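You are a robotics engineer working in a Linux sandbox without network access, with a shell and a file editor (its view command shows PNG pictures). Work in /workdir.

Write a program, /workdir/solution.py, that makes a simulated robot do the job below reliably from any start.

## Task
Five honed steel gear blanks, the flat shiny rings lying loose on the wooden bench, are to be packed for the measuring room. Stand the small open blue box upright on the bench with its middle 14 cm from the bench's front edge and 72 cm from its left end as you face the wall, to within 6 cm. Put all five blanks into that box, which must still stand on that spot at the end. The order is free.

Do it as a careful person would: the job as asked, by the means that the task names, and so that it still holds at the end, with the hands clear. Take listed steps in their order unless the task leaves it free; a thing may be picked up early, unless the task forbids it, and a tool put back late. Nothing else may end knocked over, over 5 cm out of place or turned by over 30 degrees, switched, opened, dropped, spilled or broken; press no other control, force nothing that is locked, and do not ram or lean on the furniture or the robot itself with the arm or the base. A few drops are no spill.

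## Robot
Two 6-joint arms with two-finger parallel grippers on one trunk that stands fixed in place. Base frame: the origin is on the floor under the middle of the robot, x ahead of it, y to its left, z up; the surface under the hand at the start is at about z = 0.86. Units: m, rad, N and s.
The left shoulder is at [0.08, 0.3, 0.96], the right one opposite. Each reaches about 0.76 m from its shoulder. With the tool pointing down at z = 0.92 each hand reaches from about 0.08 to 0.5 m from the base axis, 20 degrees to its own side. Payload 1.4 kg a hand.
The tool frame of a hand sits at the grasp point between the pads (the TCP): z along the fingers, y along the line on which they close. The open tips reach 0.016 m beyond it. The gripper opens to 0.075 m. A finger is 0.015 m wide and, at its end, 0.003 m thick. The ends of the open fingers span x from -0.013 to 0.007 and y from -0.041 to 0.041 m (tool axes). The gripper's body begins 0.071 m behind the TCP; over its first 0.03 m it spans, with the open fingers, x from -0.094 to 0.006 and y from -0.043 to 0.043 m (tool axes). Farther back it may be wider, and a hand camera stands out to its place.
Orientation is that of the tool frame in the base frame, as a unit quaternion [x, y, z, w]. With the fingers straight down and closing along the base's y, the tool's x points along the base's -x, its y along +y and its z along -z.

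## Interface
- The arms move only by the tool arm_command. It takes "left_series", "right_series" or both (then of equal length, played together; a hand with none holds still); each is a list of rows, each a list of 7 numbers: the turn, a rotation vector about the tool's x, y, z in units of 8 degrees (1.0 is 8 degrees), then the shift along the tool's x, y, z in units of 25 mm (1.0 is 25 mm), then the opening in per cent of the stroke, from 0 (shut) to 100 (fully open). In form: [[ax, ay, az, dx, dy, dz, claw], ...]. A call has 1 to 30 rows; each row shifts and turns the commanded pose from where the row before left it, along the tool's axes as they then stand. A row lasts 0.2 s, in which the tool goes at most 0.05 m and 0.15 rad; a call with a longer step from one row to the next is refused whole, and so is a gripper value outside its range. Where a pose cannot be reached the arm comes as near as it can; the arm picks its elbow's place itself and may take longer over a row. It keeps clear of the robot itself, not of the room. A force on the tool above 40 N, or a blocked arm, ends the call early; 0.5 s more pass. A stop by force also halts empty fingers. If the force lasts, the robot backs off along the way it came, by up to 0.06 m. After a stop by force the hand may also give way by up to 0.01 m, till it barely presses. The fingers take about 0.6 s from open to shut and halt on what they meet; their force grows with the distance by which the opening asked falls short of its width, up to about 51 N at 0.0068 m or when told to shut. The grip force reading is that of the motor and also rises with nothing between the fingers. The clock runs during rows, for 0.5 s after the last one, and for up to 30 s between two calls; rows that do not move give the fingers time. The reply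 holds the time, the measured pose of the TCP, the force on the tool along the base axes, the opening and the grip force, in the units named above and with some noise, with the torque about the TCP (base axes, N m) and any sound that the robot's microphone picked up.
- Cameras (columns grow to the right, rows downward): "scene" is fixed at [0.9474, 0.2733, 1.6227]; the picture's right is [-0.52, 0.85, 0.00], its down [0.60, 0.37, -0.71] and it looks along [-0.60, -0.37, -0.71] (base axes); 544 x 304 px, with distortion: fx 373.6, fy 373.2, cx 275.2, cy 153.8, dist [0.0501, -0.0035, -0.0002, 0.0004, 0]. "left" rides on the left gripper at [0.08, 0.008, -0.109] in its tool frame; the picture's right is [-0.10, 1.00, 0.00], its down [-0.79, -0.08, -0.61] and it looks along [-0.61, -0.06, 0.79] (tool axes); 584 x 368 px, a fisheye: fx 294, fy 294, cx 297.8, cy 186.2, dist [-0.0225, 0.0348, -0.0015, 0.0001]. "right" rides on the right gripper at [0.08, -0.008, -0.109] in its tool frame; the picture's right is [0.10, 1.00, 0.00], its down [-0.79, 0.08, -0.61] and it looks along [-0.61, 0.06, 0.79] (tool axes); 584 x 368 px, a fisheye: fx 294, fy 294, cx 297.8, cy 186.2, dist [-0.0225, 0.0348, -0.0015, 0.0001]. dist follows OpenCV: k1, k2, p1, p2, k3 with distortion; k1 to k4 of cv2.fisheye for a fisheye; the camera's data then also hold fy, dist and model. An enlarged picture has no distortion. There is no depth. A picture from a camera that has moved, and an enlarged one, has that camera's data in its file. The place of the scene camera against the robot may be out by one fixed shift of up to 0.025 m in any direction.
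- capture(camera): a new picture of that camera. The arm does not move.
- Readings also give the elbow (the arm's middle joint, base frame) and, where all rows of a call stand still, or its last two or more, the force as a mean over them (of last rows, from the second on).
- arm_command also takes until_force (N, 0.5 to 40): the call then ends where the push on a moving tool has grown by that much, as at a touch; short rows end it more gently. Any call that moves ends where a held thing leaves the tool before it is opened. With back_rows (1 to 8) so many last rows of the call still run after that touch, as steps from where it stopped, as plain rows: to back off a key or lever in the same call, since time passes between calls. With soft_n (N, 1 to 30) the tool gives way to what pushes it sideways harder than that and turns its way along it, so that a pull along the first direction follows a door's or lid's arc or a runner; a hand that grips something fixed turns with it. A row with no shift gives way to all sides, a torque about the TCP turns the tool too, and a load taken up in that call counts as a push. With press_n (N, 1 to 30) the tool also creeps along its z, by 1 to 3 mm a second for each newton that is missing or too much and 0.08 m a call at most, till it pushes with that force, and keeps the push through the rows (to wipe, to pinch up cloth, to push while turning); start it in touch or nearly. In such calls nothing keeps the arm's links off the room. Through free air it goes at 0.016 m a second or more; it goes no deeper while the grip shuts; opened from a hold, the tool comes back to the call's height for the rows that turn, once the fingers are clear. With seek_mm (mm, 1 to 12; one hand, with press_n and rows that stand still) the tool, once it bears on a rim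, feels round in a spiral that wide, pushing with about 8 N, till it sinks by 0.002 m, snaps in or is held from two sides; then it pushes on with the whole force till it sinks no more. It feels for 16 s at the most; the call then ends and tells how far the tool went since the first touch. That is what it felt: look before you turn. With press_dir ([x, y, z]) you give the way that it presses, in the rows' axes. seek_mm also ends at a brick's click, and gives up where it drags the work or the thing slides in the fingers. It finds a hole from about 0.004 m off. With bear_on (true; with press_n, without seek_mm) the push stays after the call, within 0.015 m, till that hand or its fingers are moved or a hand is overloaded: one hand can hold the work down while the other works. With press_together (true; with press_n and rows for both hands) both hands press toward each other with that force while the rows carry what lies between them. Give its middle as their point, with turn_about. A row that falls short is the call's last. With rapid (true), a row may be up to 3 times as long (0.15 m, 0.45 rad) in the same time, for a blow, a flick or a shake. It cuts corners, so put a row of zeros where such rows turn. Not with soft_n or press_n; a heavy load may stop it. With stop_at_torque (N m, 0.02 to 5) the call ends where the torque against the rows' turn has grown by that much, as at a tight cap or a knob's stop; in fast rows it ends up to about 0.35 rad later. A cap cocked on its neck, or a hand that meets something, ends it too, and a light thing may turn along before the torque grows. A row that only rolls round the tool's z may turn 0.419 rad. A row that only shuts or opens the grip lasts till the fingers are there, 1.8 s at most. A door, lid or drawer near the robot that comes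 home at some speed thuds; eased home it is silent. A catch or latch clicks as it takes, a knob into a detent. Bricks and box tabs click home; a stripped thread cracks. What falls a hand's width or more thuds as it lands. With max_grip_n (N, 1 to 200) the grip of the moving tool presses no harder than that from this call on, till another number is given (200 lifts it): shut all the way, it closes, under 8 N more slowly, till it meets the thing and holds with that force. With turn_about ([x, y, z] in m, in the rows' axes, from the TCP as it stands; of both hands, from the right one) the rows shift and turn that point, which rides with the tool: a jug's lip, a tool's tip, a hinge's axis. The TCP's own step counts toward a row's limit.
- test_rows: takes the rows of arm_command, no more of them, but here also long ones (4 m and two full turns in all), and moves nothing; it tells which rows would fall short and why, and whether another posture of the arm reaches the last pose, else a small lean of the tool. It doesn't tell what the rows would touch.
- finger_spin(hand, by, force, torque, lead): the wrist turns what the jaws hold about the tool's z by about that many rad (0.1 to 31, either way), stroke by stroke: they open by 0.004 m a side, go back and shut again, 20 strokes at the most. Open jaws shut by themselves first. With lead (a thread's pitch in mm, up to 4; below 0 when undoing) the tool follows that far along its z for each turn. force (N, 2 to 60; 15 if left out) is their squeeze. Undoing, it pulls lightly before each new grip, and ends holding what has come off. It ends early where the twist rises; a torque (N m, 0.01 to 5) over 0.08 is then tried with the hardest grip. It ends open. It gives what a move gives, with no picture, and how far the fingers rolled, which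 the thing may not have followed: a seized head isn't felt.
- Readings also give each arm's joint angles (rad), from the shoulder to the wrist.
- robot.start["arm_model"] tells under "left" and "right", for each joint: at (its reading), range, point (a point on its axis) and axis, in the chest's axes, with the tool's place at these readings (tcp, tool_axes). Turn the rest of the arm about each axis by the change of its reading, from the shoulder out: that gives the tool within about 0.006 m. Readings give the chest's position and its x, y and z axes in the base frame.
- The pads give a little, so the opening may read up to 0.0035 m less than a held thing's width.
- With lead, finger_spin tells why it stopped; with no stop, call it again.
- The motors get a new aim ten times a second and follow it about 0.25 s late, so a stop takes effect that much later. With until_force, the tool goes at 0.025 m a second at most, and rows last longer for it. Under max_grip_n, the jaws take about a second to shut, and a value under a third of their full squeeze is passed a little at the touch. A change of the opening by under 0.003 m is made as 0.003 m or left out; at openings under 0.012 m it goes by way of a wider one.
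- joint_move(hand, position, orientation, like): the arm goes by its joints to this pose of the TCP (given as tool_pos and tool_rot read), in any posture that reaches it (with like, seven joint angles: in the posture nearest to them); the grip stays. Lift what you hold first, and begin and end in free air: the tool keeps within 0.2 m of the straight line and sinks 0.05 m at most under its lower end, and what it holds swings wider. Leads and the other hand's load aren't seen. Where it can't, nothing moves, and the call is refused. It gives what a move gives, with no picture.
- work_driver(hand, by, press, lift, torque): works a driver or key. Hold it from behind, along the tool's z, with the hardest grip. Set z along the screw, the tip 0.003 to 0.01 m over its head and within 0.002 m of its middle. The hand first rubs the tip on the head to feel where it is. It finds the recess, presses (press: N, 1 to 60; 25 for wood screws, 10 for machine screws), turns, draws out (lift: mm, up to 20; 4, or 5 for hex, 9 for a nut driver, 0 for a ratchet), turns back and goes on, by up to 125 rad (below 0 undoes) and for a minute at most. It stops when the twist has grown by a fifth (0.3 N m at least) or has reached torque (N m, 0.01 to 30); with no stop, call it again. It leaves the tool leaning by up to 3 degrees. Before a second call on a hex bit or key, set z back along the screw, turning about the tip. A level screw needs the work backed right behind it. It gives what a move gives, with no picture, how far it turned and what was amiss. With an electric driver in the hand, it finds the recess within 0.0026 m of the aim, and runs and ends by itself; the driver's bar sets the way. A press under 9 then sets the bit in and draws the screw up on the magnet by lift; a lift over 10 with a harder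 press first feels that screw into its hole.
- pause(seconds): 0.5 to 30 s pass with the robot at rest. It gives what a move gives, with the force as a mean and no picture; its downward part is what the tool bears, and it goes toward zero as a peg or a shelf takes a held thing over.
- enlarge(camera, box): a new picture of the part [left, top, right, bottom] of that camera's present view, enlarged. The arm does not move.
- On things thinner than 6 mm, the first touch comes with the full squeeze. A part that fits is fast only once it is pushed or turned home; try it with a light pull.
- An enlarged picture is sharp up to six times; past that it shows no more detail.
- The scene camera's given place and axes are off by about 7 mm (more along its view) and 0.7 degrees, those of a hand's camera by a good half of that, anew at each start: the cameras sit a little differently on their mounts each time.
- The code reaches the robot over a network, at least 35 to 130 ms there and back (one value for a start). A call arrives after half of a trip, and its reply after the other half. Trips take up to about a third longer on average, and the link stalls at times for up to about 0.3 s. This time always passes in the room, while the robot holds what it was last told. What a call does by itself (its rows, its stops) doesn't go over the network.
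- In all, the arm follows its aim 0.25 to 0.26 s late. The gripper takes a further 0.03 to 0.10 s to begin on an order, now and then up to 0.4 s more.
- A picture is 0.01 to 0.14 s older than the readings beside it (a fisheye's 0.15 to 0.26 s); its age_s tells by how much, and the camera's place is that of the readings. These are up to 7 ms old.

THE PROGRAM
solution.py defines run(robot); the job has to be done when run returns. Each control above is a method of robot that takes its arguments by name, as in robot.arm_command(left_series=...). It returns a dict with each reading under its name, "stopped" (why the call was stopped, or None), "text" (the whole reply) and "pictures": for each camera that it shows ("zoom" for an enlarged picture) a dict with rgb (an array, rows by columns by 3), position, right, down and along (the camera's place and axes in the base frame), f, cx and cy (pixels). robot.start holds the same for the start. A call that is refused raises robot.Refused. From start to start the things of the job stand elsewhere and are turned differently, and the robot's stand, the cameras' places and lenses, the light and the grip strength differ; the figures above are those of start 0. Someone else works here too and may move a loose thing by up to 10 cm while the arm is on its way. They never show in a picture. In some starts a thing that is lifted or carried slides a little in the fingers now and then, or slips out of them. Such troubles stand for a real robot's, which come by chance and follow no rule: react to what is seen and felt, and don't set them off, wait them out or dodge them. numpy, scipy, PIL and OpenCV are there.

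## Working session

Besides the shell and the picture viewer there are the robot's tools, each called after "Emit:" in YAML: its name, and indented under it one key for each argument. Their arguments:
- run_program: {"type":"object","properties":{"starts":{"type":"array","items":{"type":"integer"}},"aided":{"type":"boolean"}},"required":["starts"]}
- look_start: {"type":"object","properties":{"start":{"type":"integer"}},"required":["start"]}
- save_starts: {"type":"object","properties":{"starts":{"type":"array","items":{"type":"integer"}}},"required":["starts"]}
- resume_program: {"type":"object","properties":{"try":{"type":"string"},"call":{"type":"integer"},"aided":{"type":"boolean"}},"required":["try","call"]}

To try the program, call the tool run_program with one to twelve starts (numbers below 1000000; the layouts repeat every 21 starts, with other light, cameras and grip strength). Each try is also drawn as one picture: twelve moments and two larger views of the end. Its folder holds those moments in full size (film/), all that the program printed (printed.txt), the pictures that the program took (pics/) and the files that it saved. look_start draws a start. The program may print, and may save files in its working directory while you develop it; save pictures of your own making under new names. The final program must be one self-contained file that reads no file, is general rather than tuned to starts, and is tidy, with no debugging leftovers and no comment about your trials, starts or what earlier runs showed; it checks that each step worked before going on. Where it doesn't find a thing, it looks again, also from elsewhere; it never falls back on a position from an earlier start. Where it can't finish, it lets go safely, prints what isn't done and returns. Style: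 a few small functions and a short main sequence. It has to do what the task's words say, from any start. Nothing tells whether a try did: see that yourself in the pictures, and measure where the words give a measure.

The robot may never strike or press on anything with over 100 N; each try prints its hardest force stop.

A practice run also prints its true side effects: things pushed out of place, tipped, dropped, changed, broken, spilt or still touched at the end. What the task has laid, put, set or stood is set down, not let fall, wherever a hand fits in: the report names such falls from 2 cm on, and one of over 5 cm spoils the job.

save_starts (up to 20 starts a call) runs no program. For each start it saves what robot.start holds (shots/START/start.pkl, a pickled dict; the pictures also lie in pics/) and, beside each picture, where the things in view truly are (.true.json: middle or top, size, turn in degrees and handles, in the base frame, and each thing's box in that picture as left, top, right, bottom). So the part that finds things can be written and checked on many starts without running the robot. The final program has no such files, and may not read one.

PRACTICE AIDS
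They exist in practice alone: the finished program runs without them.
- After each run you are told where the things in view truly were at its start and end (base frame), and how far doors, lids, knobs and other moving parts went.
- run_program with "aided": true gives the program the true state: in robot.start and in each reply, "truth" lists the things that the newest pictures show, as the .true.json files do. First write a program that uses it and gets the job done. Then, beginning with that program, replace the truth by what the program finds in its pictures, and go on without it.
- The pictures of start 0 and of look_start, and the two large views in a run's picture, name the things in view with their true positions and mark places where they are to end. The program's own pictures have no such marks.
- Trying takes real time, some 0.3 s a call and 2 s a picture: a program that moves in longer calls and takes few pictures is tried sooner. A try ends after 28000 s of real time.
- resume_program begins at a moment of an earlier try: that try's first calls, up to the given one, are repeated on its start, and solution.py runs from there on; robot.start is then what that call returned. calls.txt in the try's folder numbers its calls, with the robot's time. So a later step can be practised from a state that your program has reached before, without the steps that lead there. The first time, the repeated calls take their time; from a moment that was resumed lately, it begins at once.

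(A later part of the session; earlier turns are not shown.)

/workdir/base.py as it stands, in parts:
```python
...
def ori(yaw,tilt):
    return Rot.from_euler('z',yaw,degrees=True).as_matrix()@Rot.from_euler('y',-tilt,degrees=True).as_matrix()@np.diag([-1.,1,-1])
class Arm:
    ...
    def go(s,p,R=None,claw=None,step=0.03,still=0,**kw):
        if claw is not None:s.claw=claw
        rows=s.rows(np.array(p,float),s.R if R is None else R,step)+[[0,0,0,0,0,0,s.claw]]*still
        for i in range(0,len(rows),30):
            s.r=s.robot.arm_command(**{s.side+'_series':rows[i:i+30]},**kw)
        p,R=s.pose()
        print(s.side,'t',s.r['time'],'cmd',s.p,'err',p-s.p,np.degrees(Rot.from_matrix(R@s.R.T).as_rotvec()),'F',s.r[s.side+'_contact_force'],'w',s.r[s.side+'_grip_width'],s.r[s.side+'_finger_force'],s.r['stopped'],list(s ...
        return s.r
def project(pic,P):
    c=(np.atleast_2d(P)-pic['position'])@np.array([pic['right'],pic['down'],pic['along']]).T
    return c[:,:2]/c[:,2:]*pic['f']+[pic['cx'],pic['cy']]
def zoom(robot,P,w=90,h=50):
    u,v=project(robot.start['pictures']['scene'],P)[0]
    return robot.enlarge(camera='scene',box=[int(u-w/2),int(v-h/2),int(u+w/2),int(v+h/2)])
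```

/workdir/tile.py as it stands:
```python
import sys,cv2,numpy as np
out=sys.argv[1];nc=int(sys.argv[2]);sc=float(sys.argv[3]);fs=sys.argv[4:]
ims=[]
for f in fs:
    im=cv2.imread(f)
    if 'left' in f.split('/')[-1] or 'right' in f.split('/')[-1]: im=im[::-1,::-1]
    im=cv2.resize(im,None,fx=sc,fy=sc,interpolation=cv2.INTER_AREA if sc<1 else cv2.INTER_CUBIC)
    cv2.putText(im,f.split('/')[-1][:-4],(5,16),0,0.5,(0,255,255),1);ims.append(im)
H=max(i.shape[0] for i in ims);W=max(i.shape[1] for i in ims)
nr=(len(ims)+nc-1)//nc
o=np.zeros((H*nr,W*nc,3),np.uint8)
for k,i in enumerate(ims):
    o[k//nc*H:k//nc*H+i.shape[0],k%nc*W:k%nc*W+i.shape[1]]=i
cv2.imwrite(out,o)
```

View /workdir/viz/a.png

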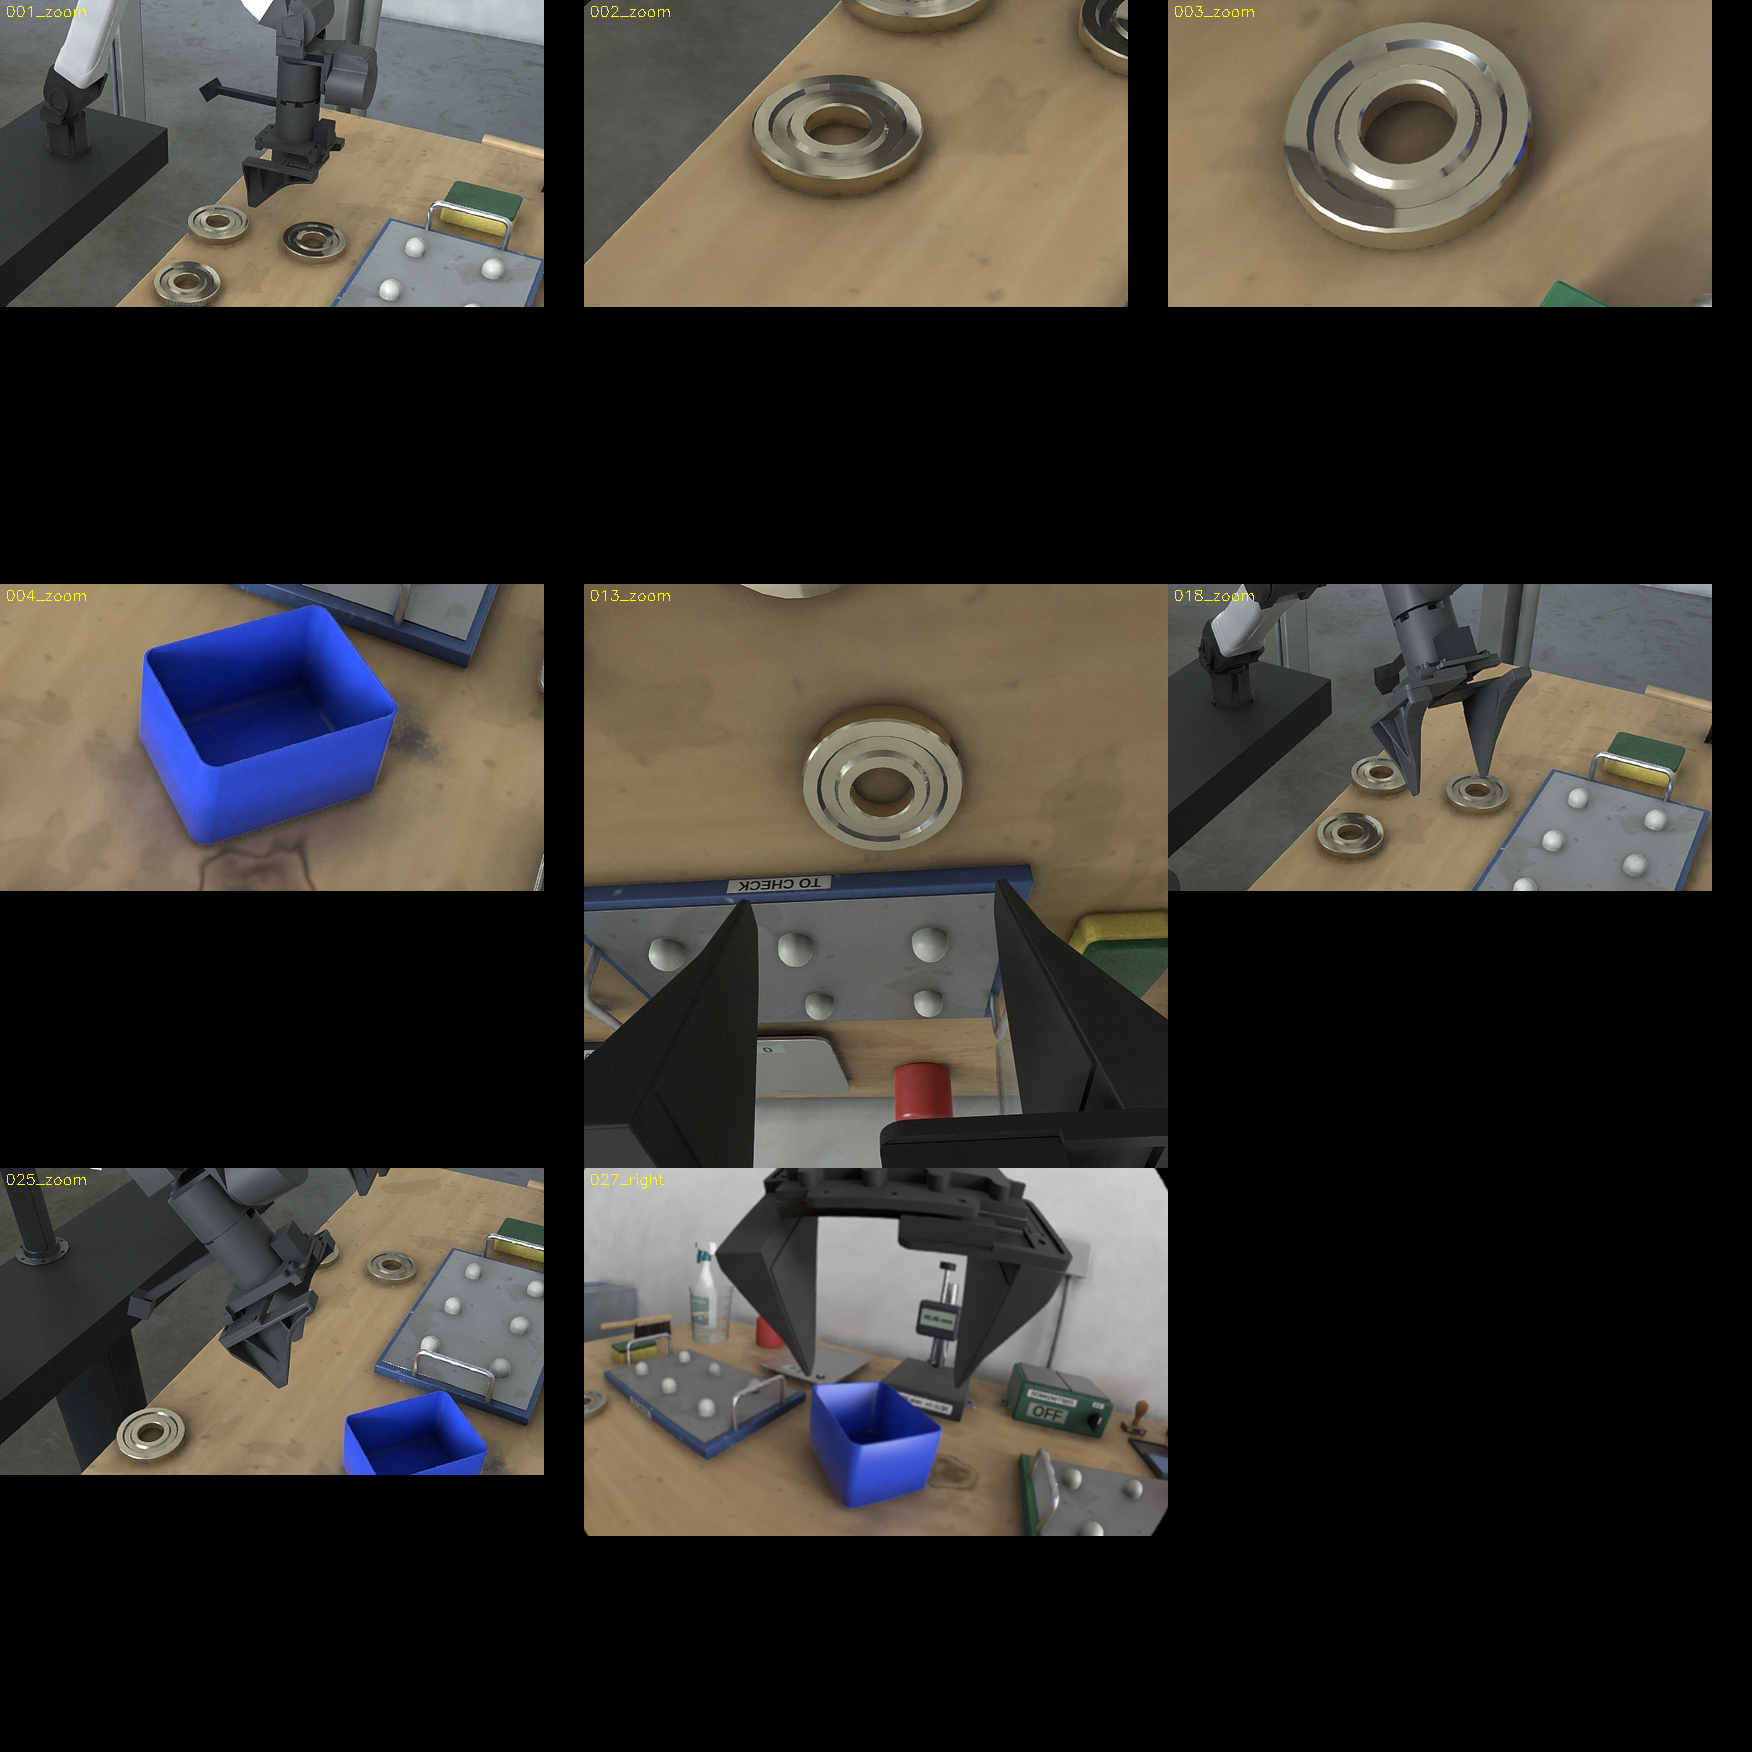

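```bash
cd /workdir; cat >> base.py <<'E'
LOG=[]
def snap(robot,arm,tag=''):
    r=robot.capture(camera=arm.side)
    LOG.append(dict(tag=tag,side=arm.side,pic=r['pictures'][arm.side],r={k:v for k,v in arm.r.items() if k not in('pictures','text')},truth=r.get('truth'),cmd=(arm.p.copy(),arm.R.copy())))
    return r
def dump():
    pickle.dump(LOG,open('log.pkl','wb'))
E
cat base.py > solution.py; cat >> solution.py <<'E'
def run(robot):
    L=Arm(robot,'left');Rr=Arm(robot,'right')
    cam=robot.start['pictures']['scene']['position']
    L.go([0.40,0.3,1.0],ori(0,20))
    Rr.go([0.35,-0.3,1.0],ori(0,20))
    P=np.array([0.52,0.1,1.15])
    c=P+[-0.03,0,0.04]
    v=cam-c;v/=np.linalg.norm(v)
    yaw=np.degrees(np.arctan2(v[1],v[0]));tilt=np.degrees(np.arcsin(v[2]))
    R0=ori(yaw,tilt)
    for roll,claw in [(0,100),(0,35),(45,35),(90,35),(-45,35),(-90,35),(-90,100)]:
        L.go(P,R0@Rot.from_euler('z',roll,degrees=True).as_matrix(),claw=claw,still=3)
        r=zoom(robot,c,150,110)
        LOG.append(dict(tag='geo',side='left',pic=r['pictures']['zoom'],r={k:v for k,v in L.r.items() if k not in('pictures','text')}))
    L.go([0.40,0.3,1.0],ori(0,20))
    T=[t for t in robot.start['truth'] if 'blank' in t['name']]
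    for t in T:
        p=np.array(t['centre']);a=L if p[1]>0 else Rr
        b=np.degrees(np.arctan2(p[1]-0.3*np.sign(p[1]),p[0]-0.06))
        for dz,dy,tl,back in [(0.13,0,20,0.09),(0.06,0,28,0.02),(0.035,0,28,0),(0.06,25,28,0.02),(0.06,-25,28,0.02)]:
            R=ori(b+dy,tl)
            a.go(p+[-back,0,dz],R,claw=60,still=2);snap(robot,a,'ring')
        a.go(p+[-0.09,0,0.13],ori(b,20))
    dump()
E
```

```text
(no output)
```

Emit:
run_program:
  starts: [7]
  aided: true

```text
start 7: the program ran to its end; ended at 81 s after 72 calls; force stops 0; side effects: none; picture: runs/004_start7/film.png
truly, at the start (base frame, m): sample box middle [0.728, -0.061, 0.9], turned 88.0 degrees; checking bench top top [0.79, -0.08, 0.86], turned 90.0 degrees; honed gear blank middle [0.434, 0.166, 0.866], turned 176.0 degrees; honed gear blank middle [0.602, 0.24, 0.866], turned 116.0 degrees; honed gear blank middle [0.42, -0.159, 0.866], turned 0.0 degrees; honed gear blank middle [0.592, -0.226, 0.866], turned -161.0 degrees; honed gear blank middle [0.54, 0.121, 0.866], turned 90.0 degrees; top bench drawer middle [0.596, -0.57, 0.71], slid to 0.0 (shut 0.0, open 0.42); blue peg tray middle [0.79, 0.226, 0.893], turned -90.0 degrees; green peg tray middle [0.79, -0.444, 0.893], turned -90.0 degrees; sponge middle [0.79, 0.471, 0.876]
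truly, at the end (base frame, m): sample box middle [0.728, -0.061, 0.9], turned 88.0 degrees; checking bench top top [0.79, -0.08, 0.86], turned 90.0 degrees; honed gear blank middle [0.436, 0.166, 0.866], turned 176.0 degrees; honed gear blank middle [0.606, 0.24, 0.866], turned 114.0 degrees; honed gear blank middle [0.42, -0.159, 0.866], turned 0.0 degrees; honed gear blank middle [0.592, -0.226, 0.866], turned -161.0 degrees; honed gear blank middle [0.54, 0.121, 0.866], turned 90.0 degrees; green peg tray middle [0.79, -0.444, 0.893], turned -90.0 degrees; blue peg tray middle [0.79, 0.226, 0.893], turned -90.0 degrees
truly, parts that move: top bench drawer slides from 0 (shut) to 420 (open) mm: 0 at the start, 0 to 0 on the way, 0 at the end; gauge plunger slides from 0 (shut) to 28 (open) mm: -0 at the start, -0 to -0 on the way, -0 at the end; demagnetiser switch turns from 0 (shut) to 90 (open) degrees: 0 at the start, 0 to 0 on the way, 0 at the end
.996] err [-0.0358  0.0377 -0.0346] [0.0143 3.8876 1.505 ] F [0.9, 0.0, -1.4] w 0.045 0.0 None []
right t 49.3 cmd [ 0.33  -0.159  0.996] err [-0.0032 -0.0008 -0.0013] [-0.0141  0.3055  0.2681] F [-2.0, -2.0, -1.1] w 0.045 0.0 None []
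right t 51.1 cmd [ 0.4   -0.159  0.926] err [-0.0001  0.0005  0.0041] [-0.3201 -0.3311 -0.3335] F [0.5, 1.5, 1.3] w 0.045 0.0 None []
right t 52.5 cmd [ 0.42  -0.159  0.901] err [-0.0002 -0.0002  0.0031] [-0.1766 -0.1907 -0.0552] F [0.4, 1.4, 2.0] w 0.045 0.1 None []
right t 54.3 cmd [ 0.4   -0.159  0.926] err [-0.0008 -0.0006 -0.006 ] [-0.422   0.5628 -0.4585] F [0.0, 0.2, -1.1] w 0.045 0.0 None []
right t 56.9 cmd [ 0.4   -0.159  0.926] err [-0.0001 -0.0008  0.0005] [ 0.1007 -0.2704  0.3302] F [-2.1, -2.4, -1.1] w 0.045 0.0 None []
right t 58.3 cmd [ 0.33  -0.159  0.996] err [-0.0003 -0.001  -0.0054] [-0.4744  0.2389 -0.4049] F [-0.6, -0.9, -3.2] w 0.045 0.0 None []
right t 60.7 cmd [ 0.502 -0.226  0.996] err [-0.0006  0.001   0.0028] [-0.1495 -0.8051 -0.1502] F [-6.1, 0.5, -2.0] w 0.045 0.1 None []
right t 62.5 cmd [ 0.572 -0.226  0.926] err [-0.001   0.0017  0.0082] [-0.1066 -0.8045 -0.1556] F [0.6, 0.4, 1.3] w 0.045 0.1 None []
right t 63.9 cmd [ 0.592 -0.226  0.901] err [-0.0035  0.001   0.0041] [-0.3861  0.0122 -0.2128] F [-6.7, -0.5, -0.4] w 0.045 0.1 None []
right t 65.8 cmd [ 0.572 -0.226  0.926] err [ 0.0007  0.0003 -0.0083] [-0.2516  0.4329 -0.2606] F [4.0, 0.7, -0.3] w 0.045 0.0 None []
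right t 68.4 cmd [ 0.572 -0.226  0.926] err [ 0.0008 -0.0006  0.0049] [ 0.0913 -0.8169  0.0661] F [-2.6, -0.8, -1.1] w 0.045 0.2 None []
right t 69.8 cmd [ 0.502 -0.226  0.996] err [ 0.0002  0.001  -0.0078] [-0.235   0.7195 -0.2682] F [-4.9, -1.6, -3.1] w 0.045 0.0 None []
left t 71.7 cmd [0.45  0.121 0.996] err [-0.0323  0.0345 -0.0279] [0.2616 3.635  1.4302] F [6.7, -2.1, 2.1] w 0.045 0.0 None []
left t 73.5 cmd [0.52  0.121 0.926] err [-0.0359  0.036  -0.0235] [0.3277 2.665  2.0204] F [-0.2, 0.0, 0.3] w 0.045 0.1 None []
left t 75.0 cmd [0.54  0.121 0.901] err [-0.0461  0.0377 -0.0181] [0.5425 3.6993 1.9059] F [-8.0, 2.2, 3.0] w 0.0449 0.1 None []
left t 76.8 cmd [0.52  0.121 0.926] err [-0.037   0.0385 -0.0348] [0.3247 3.837  1.6016] F [-1.1, 0.1, -2.4] w 0.045 0.1 None []
left t 79.4 cmd [0.52  0.121 0.926] err [-0.0354  0.0359 -0.0256] [0.178  2.294  1.8079] F [-5.1, 1.2, -0.7] w 0.045 0.0 None []
left t 80.8 cmd [0.45  0.121 0.996] err [-0.0318  0.0352 -0.0313] [0.3369 3.6394 1.691 ] F [2.1, -0.2, -1.6] w 0.045 0.0 None []
```

```bash
cd /workdir; head -24 runs/004_start7/printed.txt; ls runs/004_start7 runs/004_start7/pics | tr '\n' ' '; python3 tile.py viz/a.png 3 1 runs/004_start7/pics/*zoom.png
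```

```text
left t 1.4 cmd [0.4 0.3 1. ] err [-0.0006  0.0012 -0.0043] [-0.2456  0.7739  0.0731] F [3.1, 1.0, 0.4] w 0.075 0.0 None []
right t 2.9 cmd [ 0.35 -0.3   1.  ] err [ 0.0025 -0.0001 -0.0011] [ 0.2258 -0.1687  0.0398] F [1.8, 0.3, -1.0] w 0.075 0.0 None []
left t 5.3 cmd [0.52 0.1  1.15] err [-0.0124  0.0328 -0.0135] [-1.6771 -1.3916  1.5082] F [-5.4, 3.0, -4.4] w 0.075 0.1 None []
left t 7.1 cmd [0.52 0.1  1.15] err [-0.0019  0.029  -0.0204] [-1.8235 -1.7812  1.4623] F [2.0, -0.7, -1.0] w 0.0265 0.1 None []
left t 9.7 cmd [0.52 0.1  1.15] err [-0.0213  0.0372 -0.0331] [0.4241 3.8308 2.0321] F [5.5, -2.2, 3.3] w 0.0265 0.1 None []
left t 12.3 cmd [0.52 0.1  1.15] err [-0.0221  0.0374 -0.0336] [0.3101 3.7134 2.1542] F [4.9, -1.9, 3.3] w 0.0265 0.0 None []
left t 17.5 cmd [0.52 0.1  1.15] err [-0.0213  0.0356 -0.0301] [0.7318 3.1865 1.6501] F [5.1, -1.3, 6.2] w 0.0265 0.0 None []
left t 20.1 cmd [0.52 0.1  1.15] err [-0.0226  0.0357 -0.0321] [0.7912 3.773  1.2759] F [3.5, -1.9, 3.9] w 0.0265 0.1 None []
left t 21.8 cmd [0.52 0.1  1.15] err [-0.0225  0.0356 -0.0319] [0.5871 3.5597 1.561 ] F [0.5, -1.3, -0.7] w 0.075 0.0 None []
left t 24.8 cmd [0.4 0.3 1. ] err [-0.0359  0.0314 -0.0219] [-0.033   3.4315  1.5079] F [6.2, 1.7, 2.0] w 0.075 0.0 None []
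left t 26.7 cmd [0.344 0.166 0.996] err [-0.032   0.0311 -0.0182] [0.046  3.461  1.6072] F [2.7, 0.0, 0.4] w 0.045 0.1 None []
left t 28.5 cmd [0.414 0.166 0.926] err [-0.0357  0.0336 -0.0179] [0.4337 2.5609 2.1541] F [-1.1, -1.0, 0.8] w 0.045 0.0 None []
left t 29.9 cmd [0.434 0.166 0.901] err [-0.0429  0.0345 -0.0181] [0.4705 3.2605 2.0081] F [-5.9, 0.3, 3.2] w 0.0449 0.1 None []
left t 31.8 cmd [0.414 0.166 0.926] err [-0.0377  0.0353 -0.027 ] [0.4492 3.62   1.7197] F [0.7, 0.7, -1.6] w 0.045 0.1 None []
left t 34.4 cmd [0.414 0.166 0.926] err [-0.0362  0.0339 -0.0214] [0.3087 2.354  2.1368] F [-1.8, 0.7, -0.3] w 0.045 0.0 None []
left t 35.9 cmd [0.344 0.166 0.996] err [-0.0339  0.0328 -0.0232] [0.3995 3.2837 1.4465] F [-2.0, 2.8, -3.7] w 0.045 0.1 None []
left t 38.2 cmd [0.512 0.24  0.996] err [-0.0359  0.037  -0.0249] [0.2371 2.1387 1.6809] F [-5.2, 0.5, -1.1] w 0.045 0.1 None []
left t 40.1 cmd [0.582 0.24  0.926] err [-0.0391  0.037  -0.0232] [0.4641 2.4083 1.6709] F [-1.4, -1.3, 1.7] w 0.045 0.1 None []
left t 41.5 cmd [0.602 0.24  0.901] err [-0.0477  0.0369 -0.0185] [0.5501 3.462  1.5584] F [-8.8, 0.4, 3.4] w 0.045 0.1 None []
left t 43.3 cmd [0.582 0.24  0.926] err [-0.039   0.0395 -0.0383] [-0.0819  3.829   1.52  ] F [5.0, 1.1, -0.1] w 0.045 0.0 None []
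left t 45.9 cmd [0.582 0.24  0.926] err [-0.0381  0.0378 -0.0264] [0.5893 2.2736 1.8017] F [-3.1, -0.8, 0.2] w 0.045 0.1 None []
left t 47.3 cmd [0.512 0.24  0.996] err [-0.0358  0.0377 -0.0346] [0.0143 3.8876 1.505 ] F [0.9, 0.0, -1.4] w 0.045 0.0 None []
right t 49.3 cmd [ 0.33  -0.159  0.996] err [-0.0032 -0.0008 -0.0013] [-0.0141  0.3055  0.2681] F [-2.0, -2.0, -1.1] w 0.045 0.0 None []
right t 51.1 cmd [ 0.4   -0.159  0.926] err [-0.0001  0.0005  0.0041] [-0.3201 -0.3311 -0.3335] F [0.5, 1.5, 1.3] w 0.045 0.0 None []
runs/004_start7: calls.txt film film.png log.pkl pics printed.txt solution.py  runs/004_start7/pics: 000_left.json 000_left.png 000_right.json 000_right.png 000_scene.json 000_scene.png 005_zoom.json 005_zoom.png 007_zoom.json 007_zoom.png 009_zoom.json 009_zoom.png 012_zoom.json 012_zoom.png 015_zoom.json 015_zoom.png 017_zoom.json 017_zoom.png 019_zoom.json 019_zoom.png 023_left.json 023_left.png 025_left.json 025_left.png 028_left.json 028_left.png 030_left.json 030_left.png 032_left.json 032_left.png 036_left.json 036_left.png 038_left.json 038_left.png 041_left.json 041_left.png 043_left.json 043_left.png 045_left.json 045_left.png 049_right.json 049_right.png 051_right.json 051_right.png 054_right.json 054_right.png 056_right.json 056_right.png 058_right.json 058_right.png 062_right.json 062_right.png 064_right.json 064_right.png 067_right.json 067_right.png 069_right.json 069_right.png 071_right.json 071_right.png 075_left.json 075_left.png 077_left.json 077_left.png 080_left.json 080_left.png 082_left.json 082_left.png 084_left.json 084_left.png 
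```

View /workdir/viz/a.png

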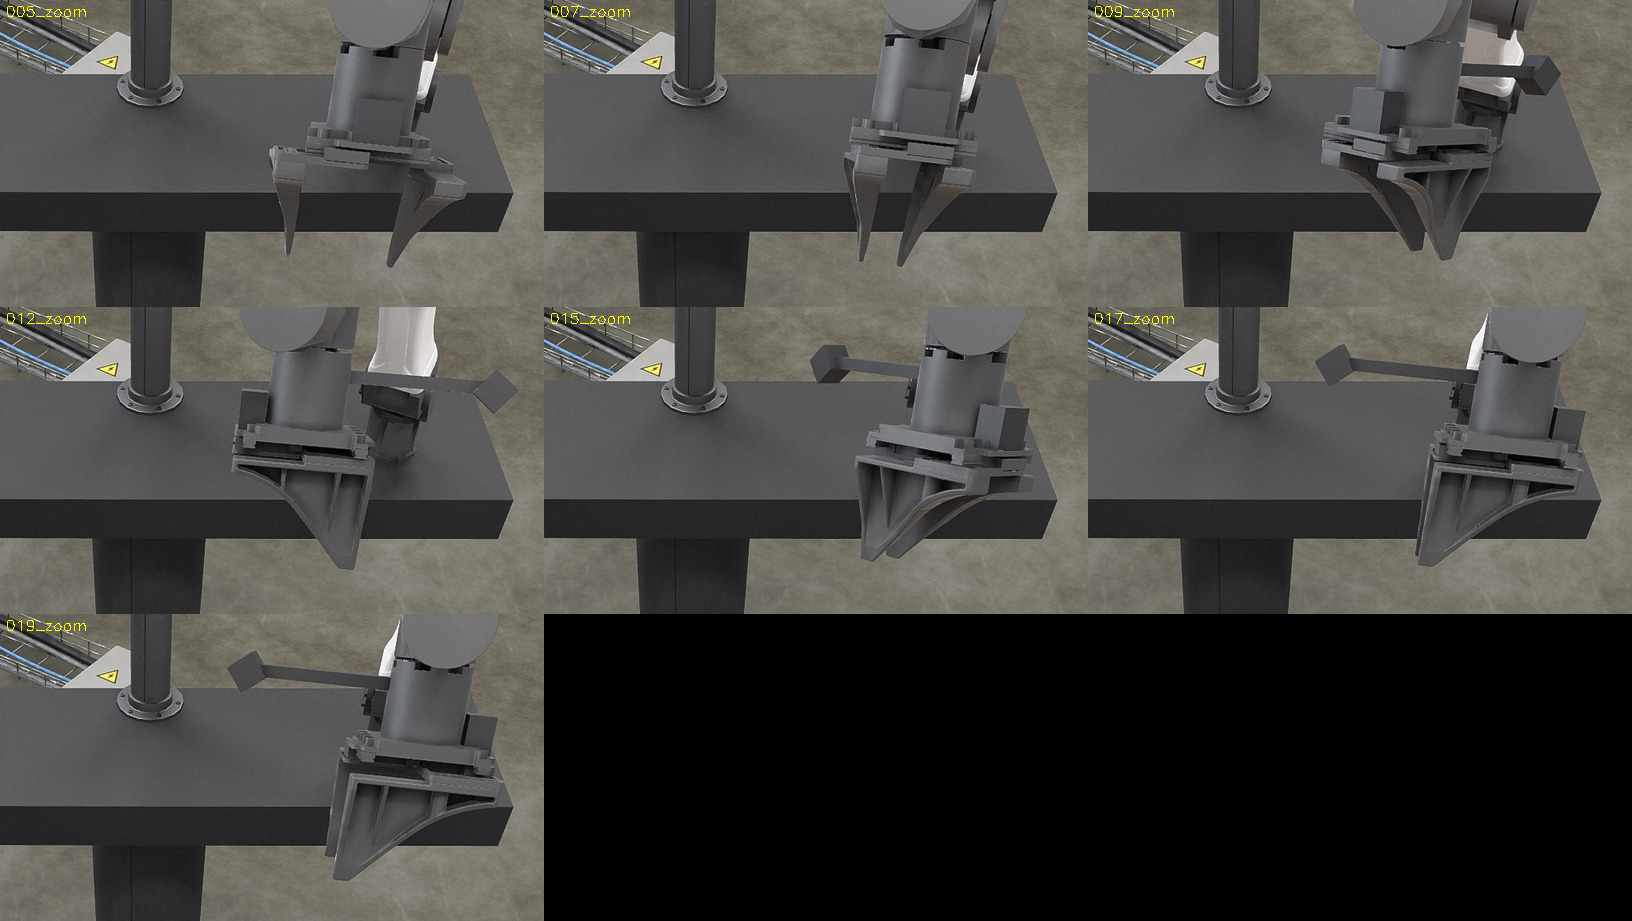

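```bash
cd /workdir; cat > geo.py <<'E'
from base import *
L=[l for l in pickle.load(open('runs/004_start7/log.pkl','rb')) if l['tag']=='geo']
ims=[]
for i,plane in [(5,'y'),(3,'y'),(1,'x')]:
    l=L[i];pic=l['pic'];p=np.array(l['r']['left_tool_pos']);R=Rot.from_quat(l['r']['left_tool_rot']).as_matrix()
    v=R.T@(pic['position']-p);print(v/np.linalg.norm(v),np.linalg.norm(v))
    s=0.00035
    a,b=np.meshgrid(np.arange(-0.12,0.11,s) if plane=='y' else np.arange(-0.07,0.09,s),np.arange(-0.17,0.05,s))
    y0=np.sign(v[1])*0.013
    P=np.stack([a,a*0+y0,b],-1) if plane=='y' else np.stack([a*0,a,b],-1)
    uv=project(pic,P.reshape(-1,3)@R.T+p).reshape(*a.shape,2).astype(np.float32)
    im=cv2.remap(pic['rgb'][:,:,::-1],uv[...,0],uv[...,1],cv2.INTER_CUBIC)
    im=np.clip(im*1.7,0,255).astype(np.uint8)
    for g in np.arange(-0.2,0.2,0.01):
        c=(0,0,255) if abs(g)<1e-6 else (0,200,200)
        x=int((g-a[0,0])/s);y=int((g-b[0,0])/s)
        for h in np.arange(-0.2,0.2,0.01):
            cv2.circle(im,(x,int((h-b[0,0])/s)),1,(0,0,255) if abs(g)<1e-6 or abs(h)<1e-6 else (0,255,255),-1)
    ims.append(im)
cv2.imwrite('viz/a.png',np.hstack(ims))
E
python3 geo.py
```

```text
[ 0.0626 -0.9879 -0.1422] 0.7624720322739713
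[-0.0814  0.9866 -0.1415] 0.7634463635383956
[-0.9956 -0.0816 -0.0462] 0.7386017803931967
```

View /workdir/viz/a.png

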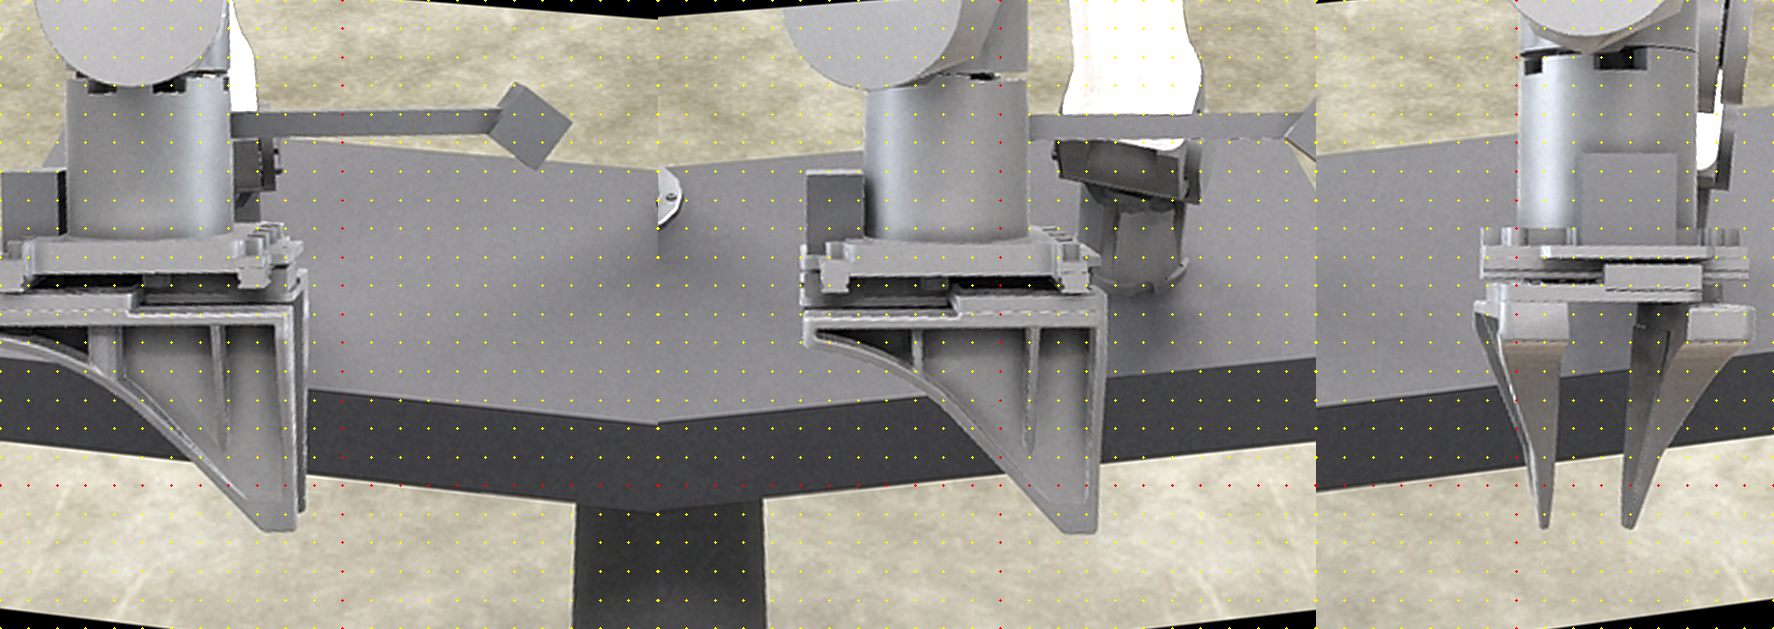

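```bash
cd /workdir; P=runs/004_start7/pics; python3 tile.py viz/a.png 3 1 $P/0{49,51,54,56,62,64,67,69}_right.png $P/0{23,25,38,80}_left.png
```

```text
(no output)
```

View /workdir/viz/a.png

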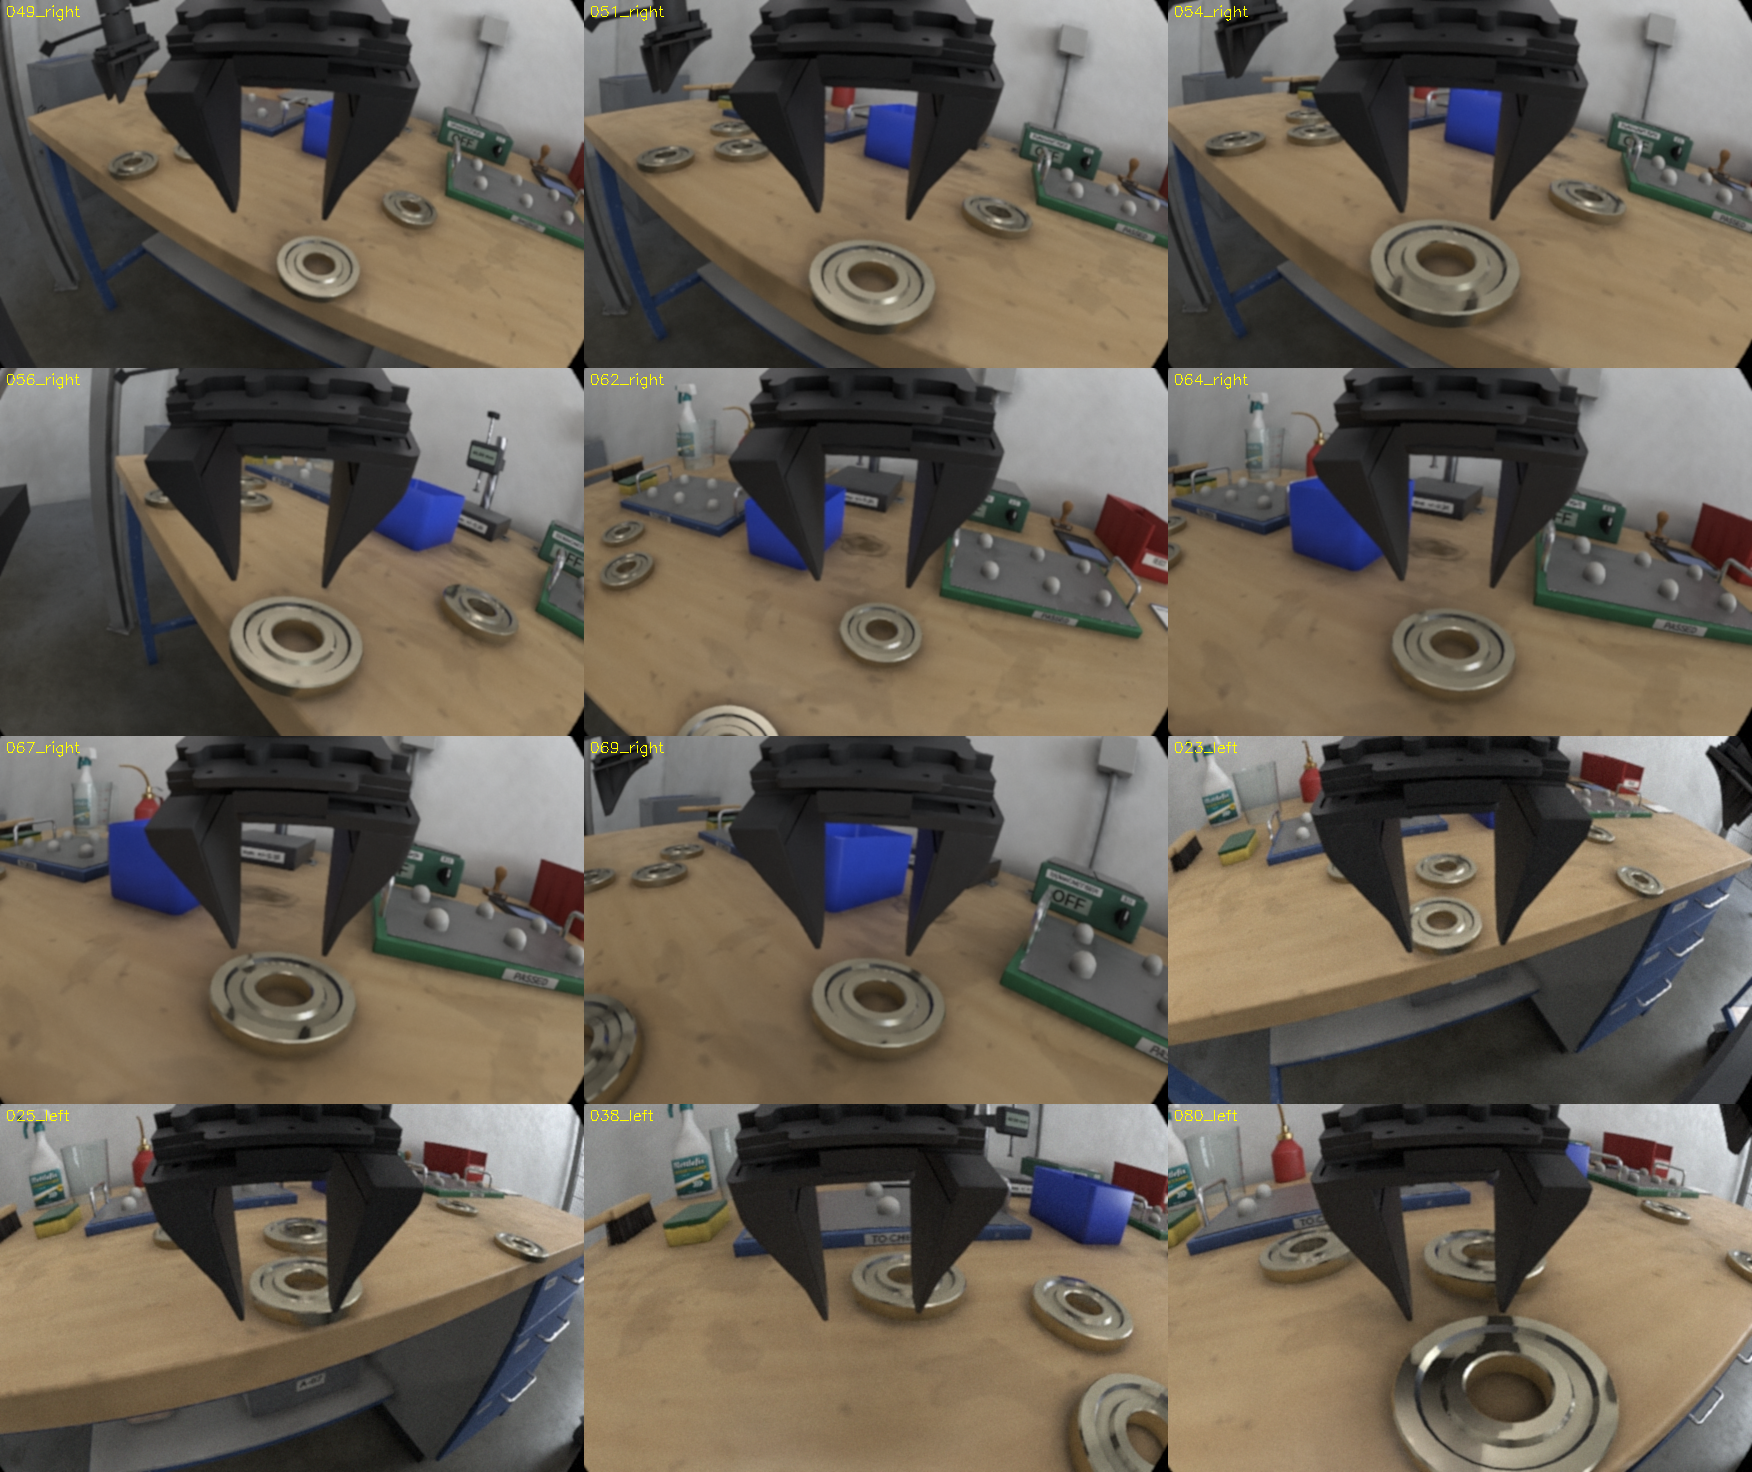

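```bash
cd /workdir; cat > cam.py <<'E'
import numpy as np, cv2
class View:
    def __init__(s,pic):
        s.rgb=pic['rgb'];s.pos=np.array(pic['position'],float)
        u,_,vt=np.linalg.svd(np.array([pic['right'],pic['down'],pic['along']],float).T);s.R=u@vt
        s.f=np.array([pic['f'],pic.get('fy',pic['f'])]);s.c=np.array([pic['cx'],pic['cy']])
        s.model=pic.get('model');s.k=np.array(pic.get('dist',np.zeros(5)),float)
    def pix(s,P):
        c=(np.asarray(P)-s.pos)@s.R
        z=np.maximum(c[...,2:],1e-3)
        if s.model=='fisheye':
            r=np.linalg.norm(c[...,:2],axis=-1,keepdims=True)+1e-9;t=np.arctan2(r,c[...,2:]);t2=t*t
            n=c[...,:2]/r*t*(1+t2*(s.k[0]+t2*(s.k[1]+t2*(s.k[2]+t2*s.k[3]))))
        else:
            n=c[...,:2]/z;r2=np.minimum((n*n).sum(-1,keepdims=True),2)
            n=n*(1+r2*(s.k[0]+r2*s.k[1]))
        return n*s.f+s.c
def top(v,img,x0,x1,y0,y1,z,step):
    X,Y=np.meshgrid(np.arange(x1,x0,-step),np.arange(y1,y0,-step),indexing='ij')
    uv=v.pix(np.stack([X,Y,X*0+z],-1)).astype(np.float32)
    return cv2.remap(img,uv[...,0],uv[...,1],cv2.INTER_LINEAR)
E
cat > feat.py <<'E'
from cam import *
import pickle
rows=[]
for s in [0,5,11,13,15,22,26,33,35]:
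    d=pickle.load(open(f'shots/{s}/start.pkl','rb'));v=View(d['pictures']['scene'])
    t=top(v,v.rgb,0.25,0.8,-0.55,0.55,0.872,0.003)
    l=np.log(t.astype(np.float32)+8)
    f=[l[...,0]-l[...,1],l[...,0]-l[...,2],l[...,1]-l[...,2]]
    m=[np.median(x[30:140]) for x in f];print(s,m)
    rows.append(np.hstack([t[...,::-1]]+[cv2.cvtColor(np.clip(128+(x-mm)*k,0,255).astype(np.uint8),cv2.COLOR_GRAY2BGR) for x,mm,k in zip(f,m,[600,300,500])]))
cv2.imwrite('viz/a.png',np.vstack(rows))
E
python3 feat.py
```

```text
0 [np.float32(0.10763073), np.float32(0.29898167), np.float32(0.1910553)]
5 [np.float32(0.08999634), np.float32(0.18819666), np.float32(0.10114074)]
11 [np.float32(0.15563035), np.float32(0.382298), np.float32(0.23453999)]
13 [np.float32(0.079532385), np.float32(0.23922968), np.float32(0.16644812)]
15 [np.float32(0.124052525), np.float32(0.349051), np.float32(0.22641706)]
22 [np.float32(0.14981222), np.float32(0.43457317), np.float32(0.28483725)]
26 [np.float32(0.14165068), np.float32(0.40546513), np.float32(0.2608838)]
33 [np.float32(0.036813736), np.float32(0.23326159), np.float32(0.19237185)]
35 [np.float32(0.061748028), np.float32(0.11332846), np.float32(0.052186012)]
```

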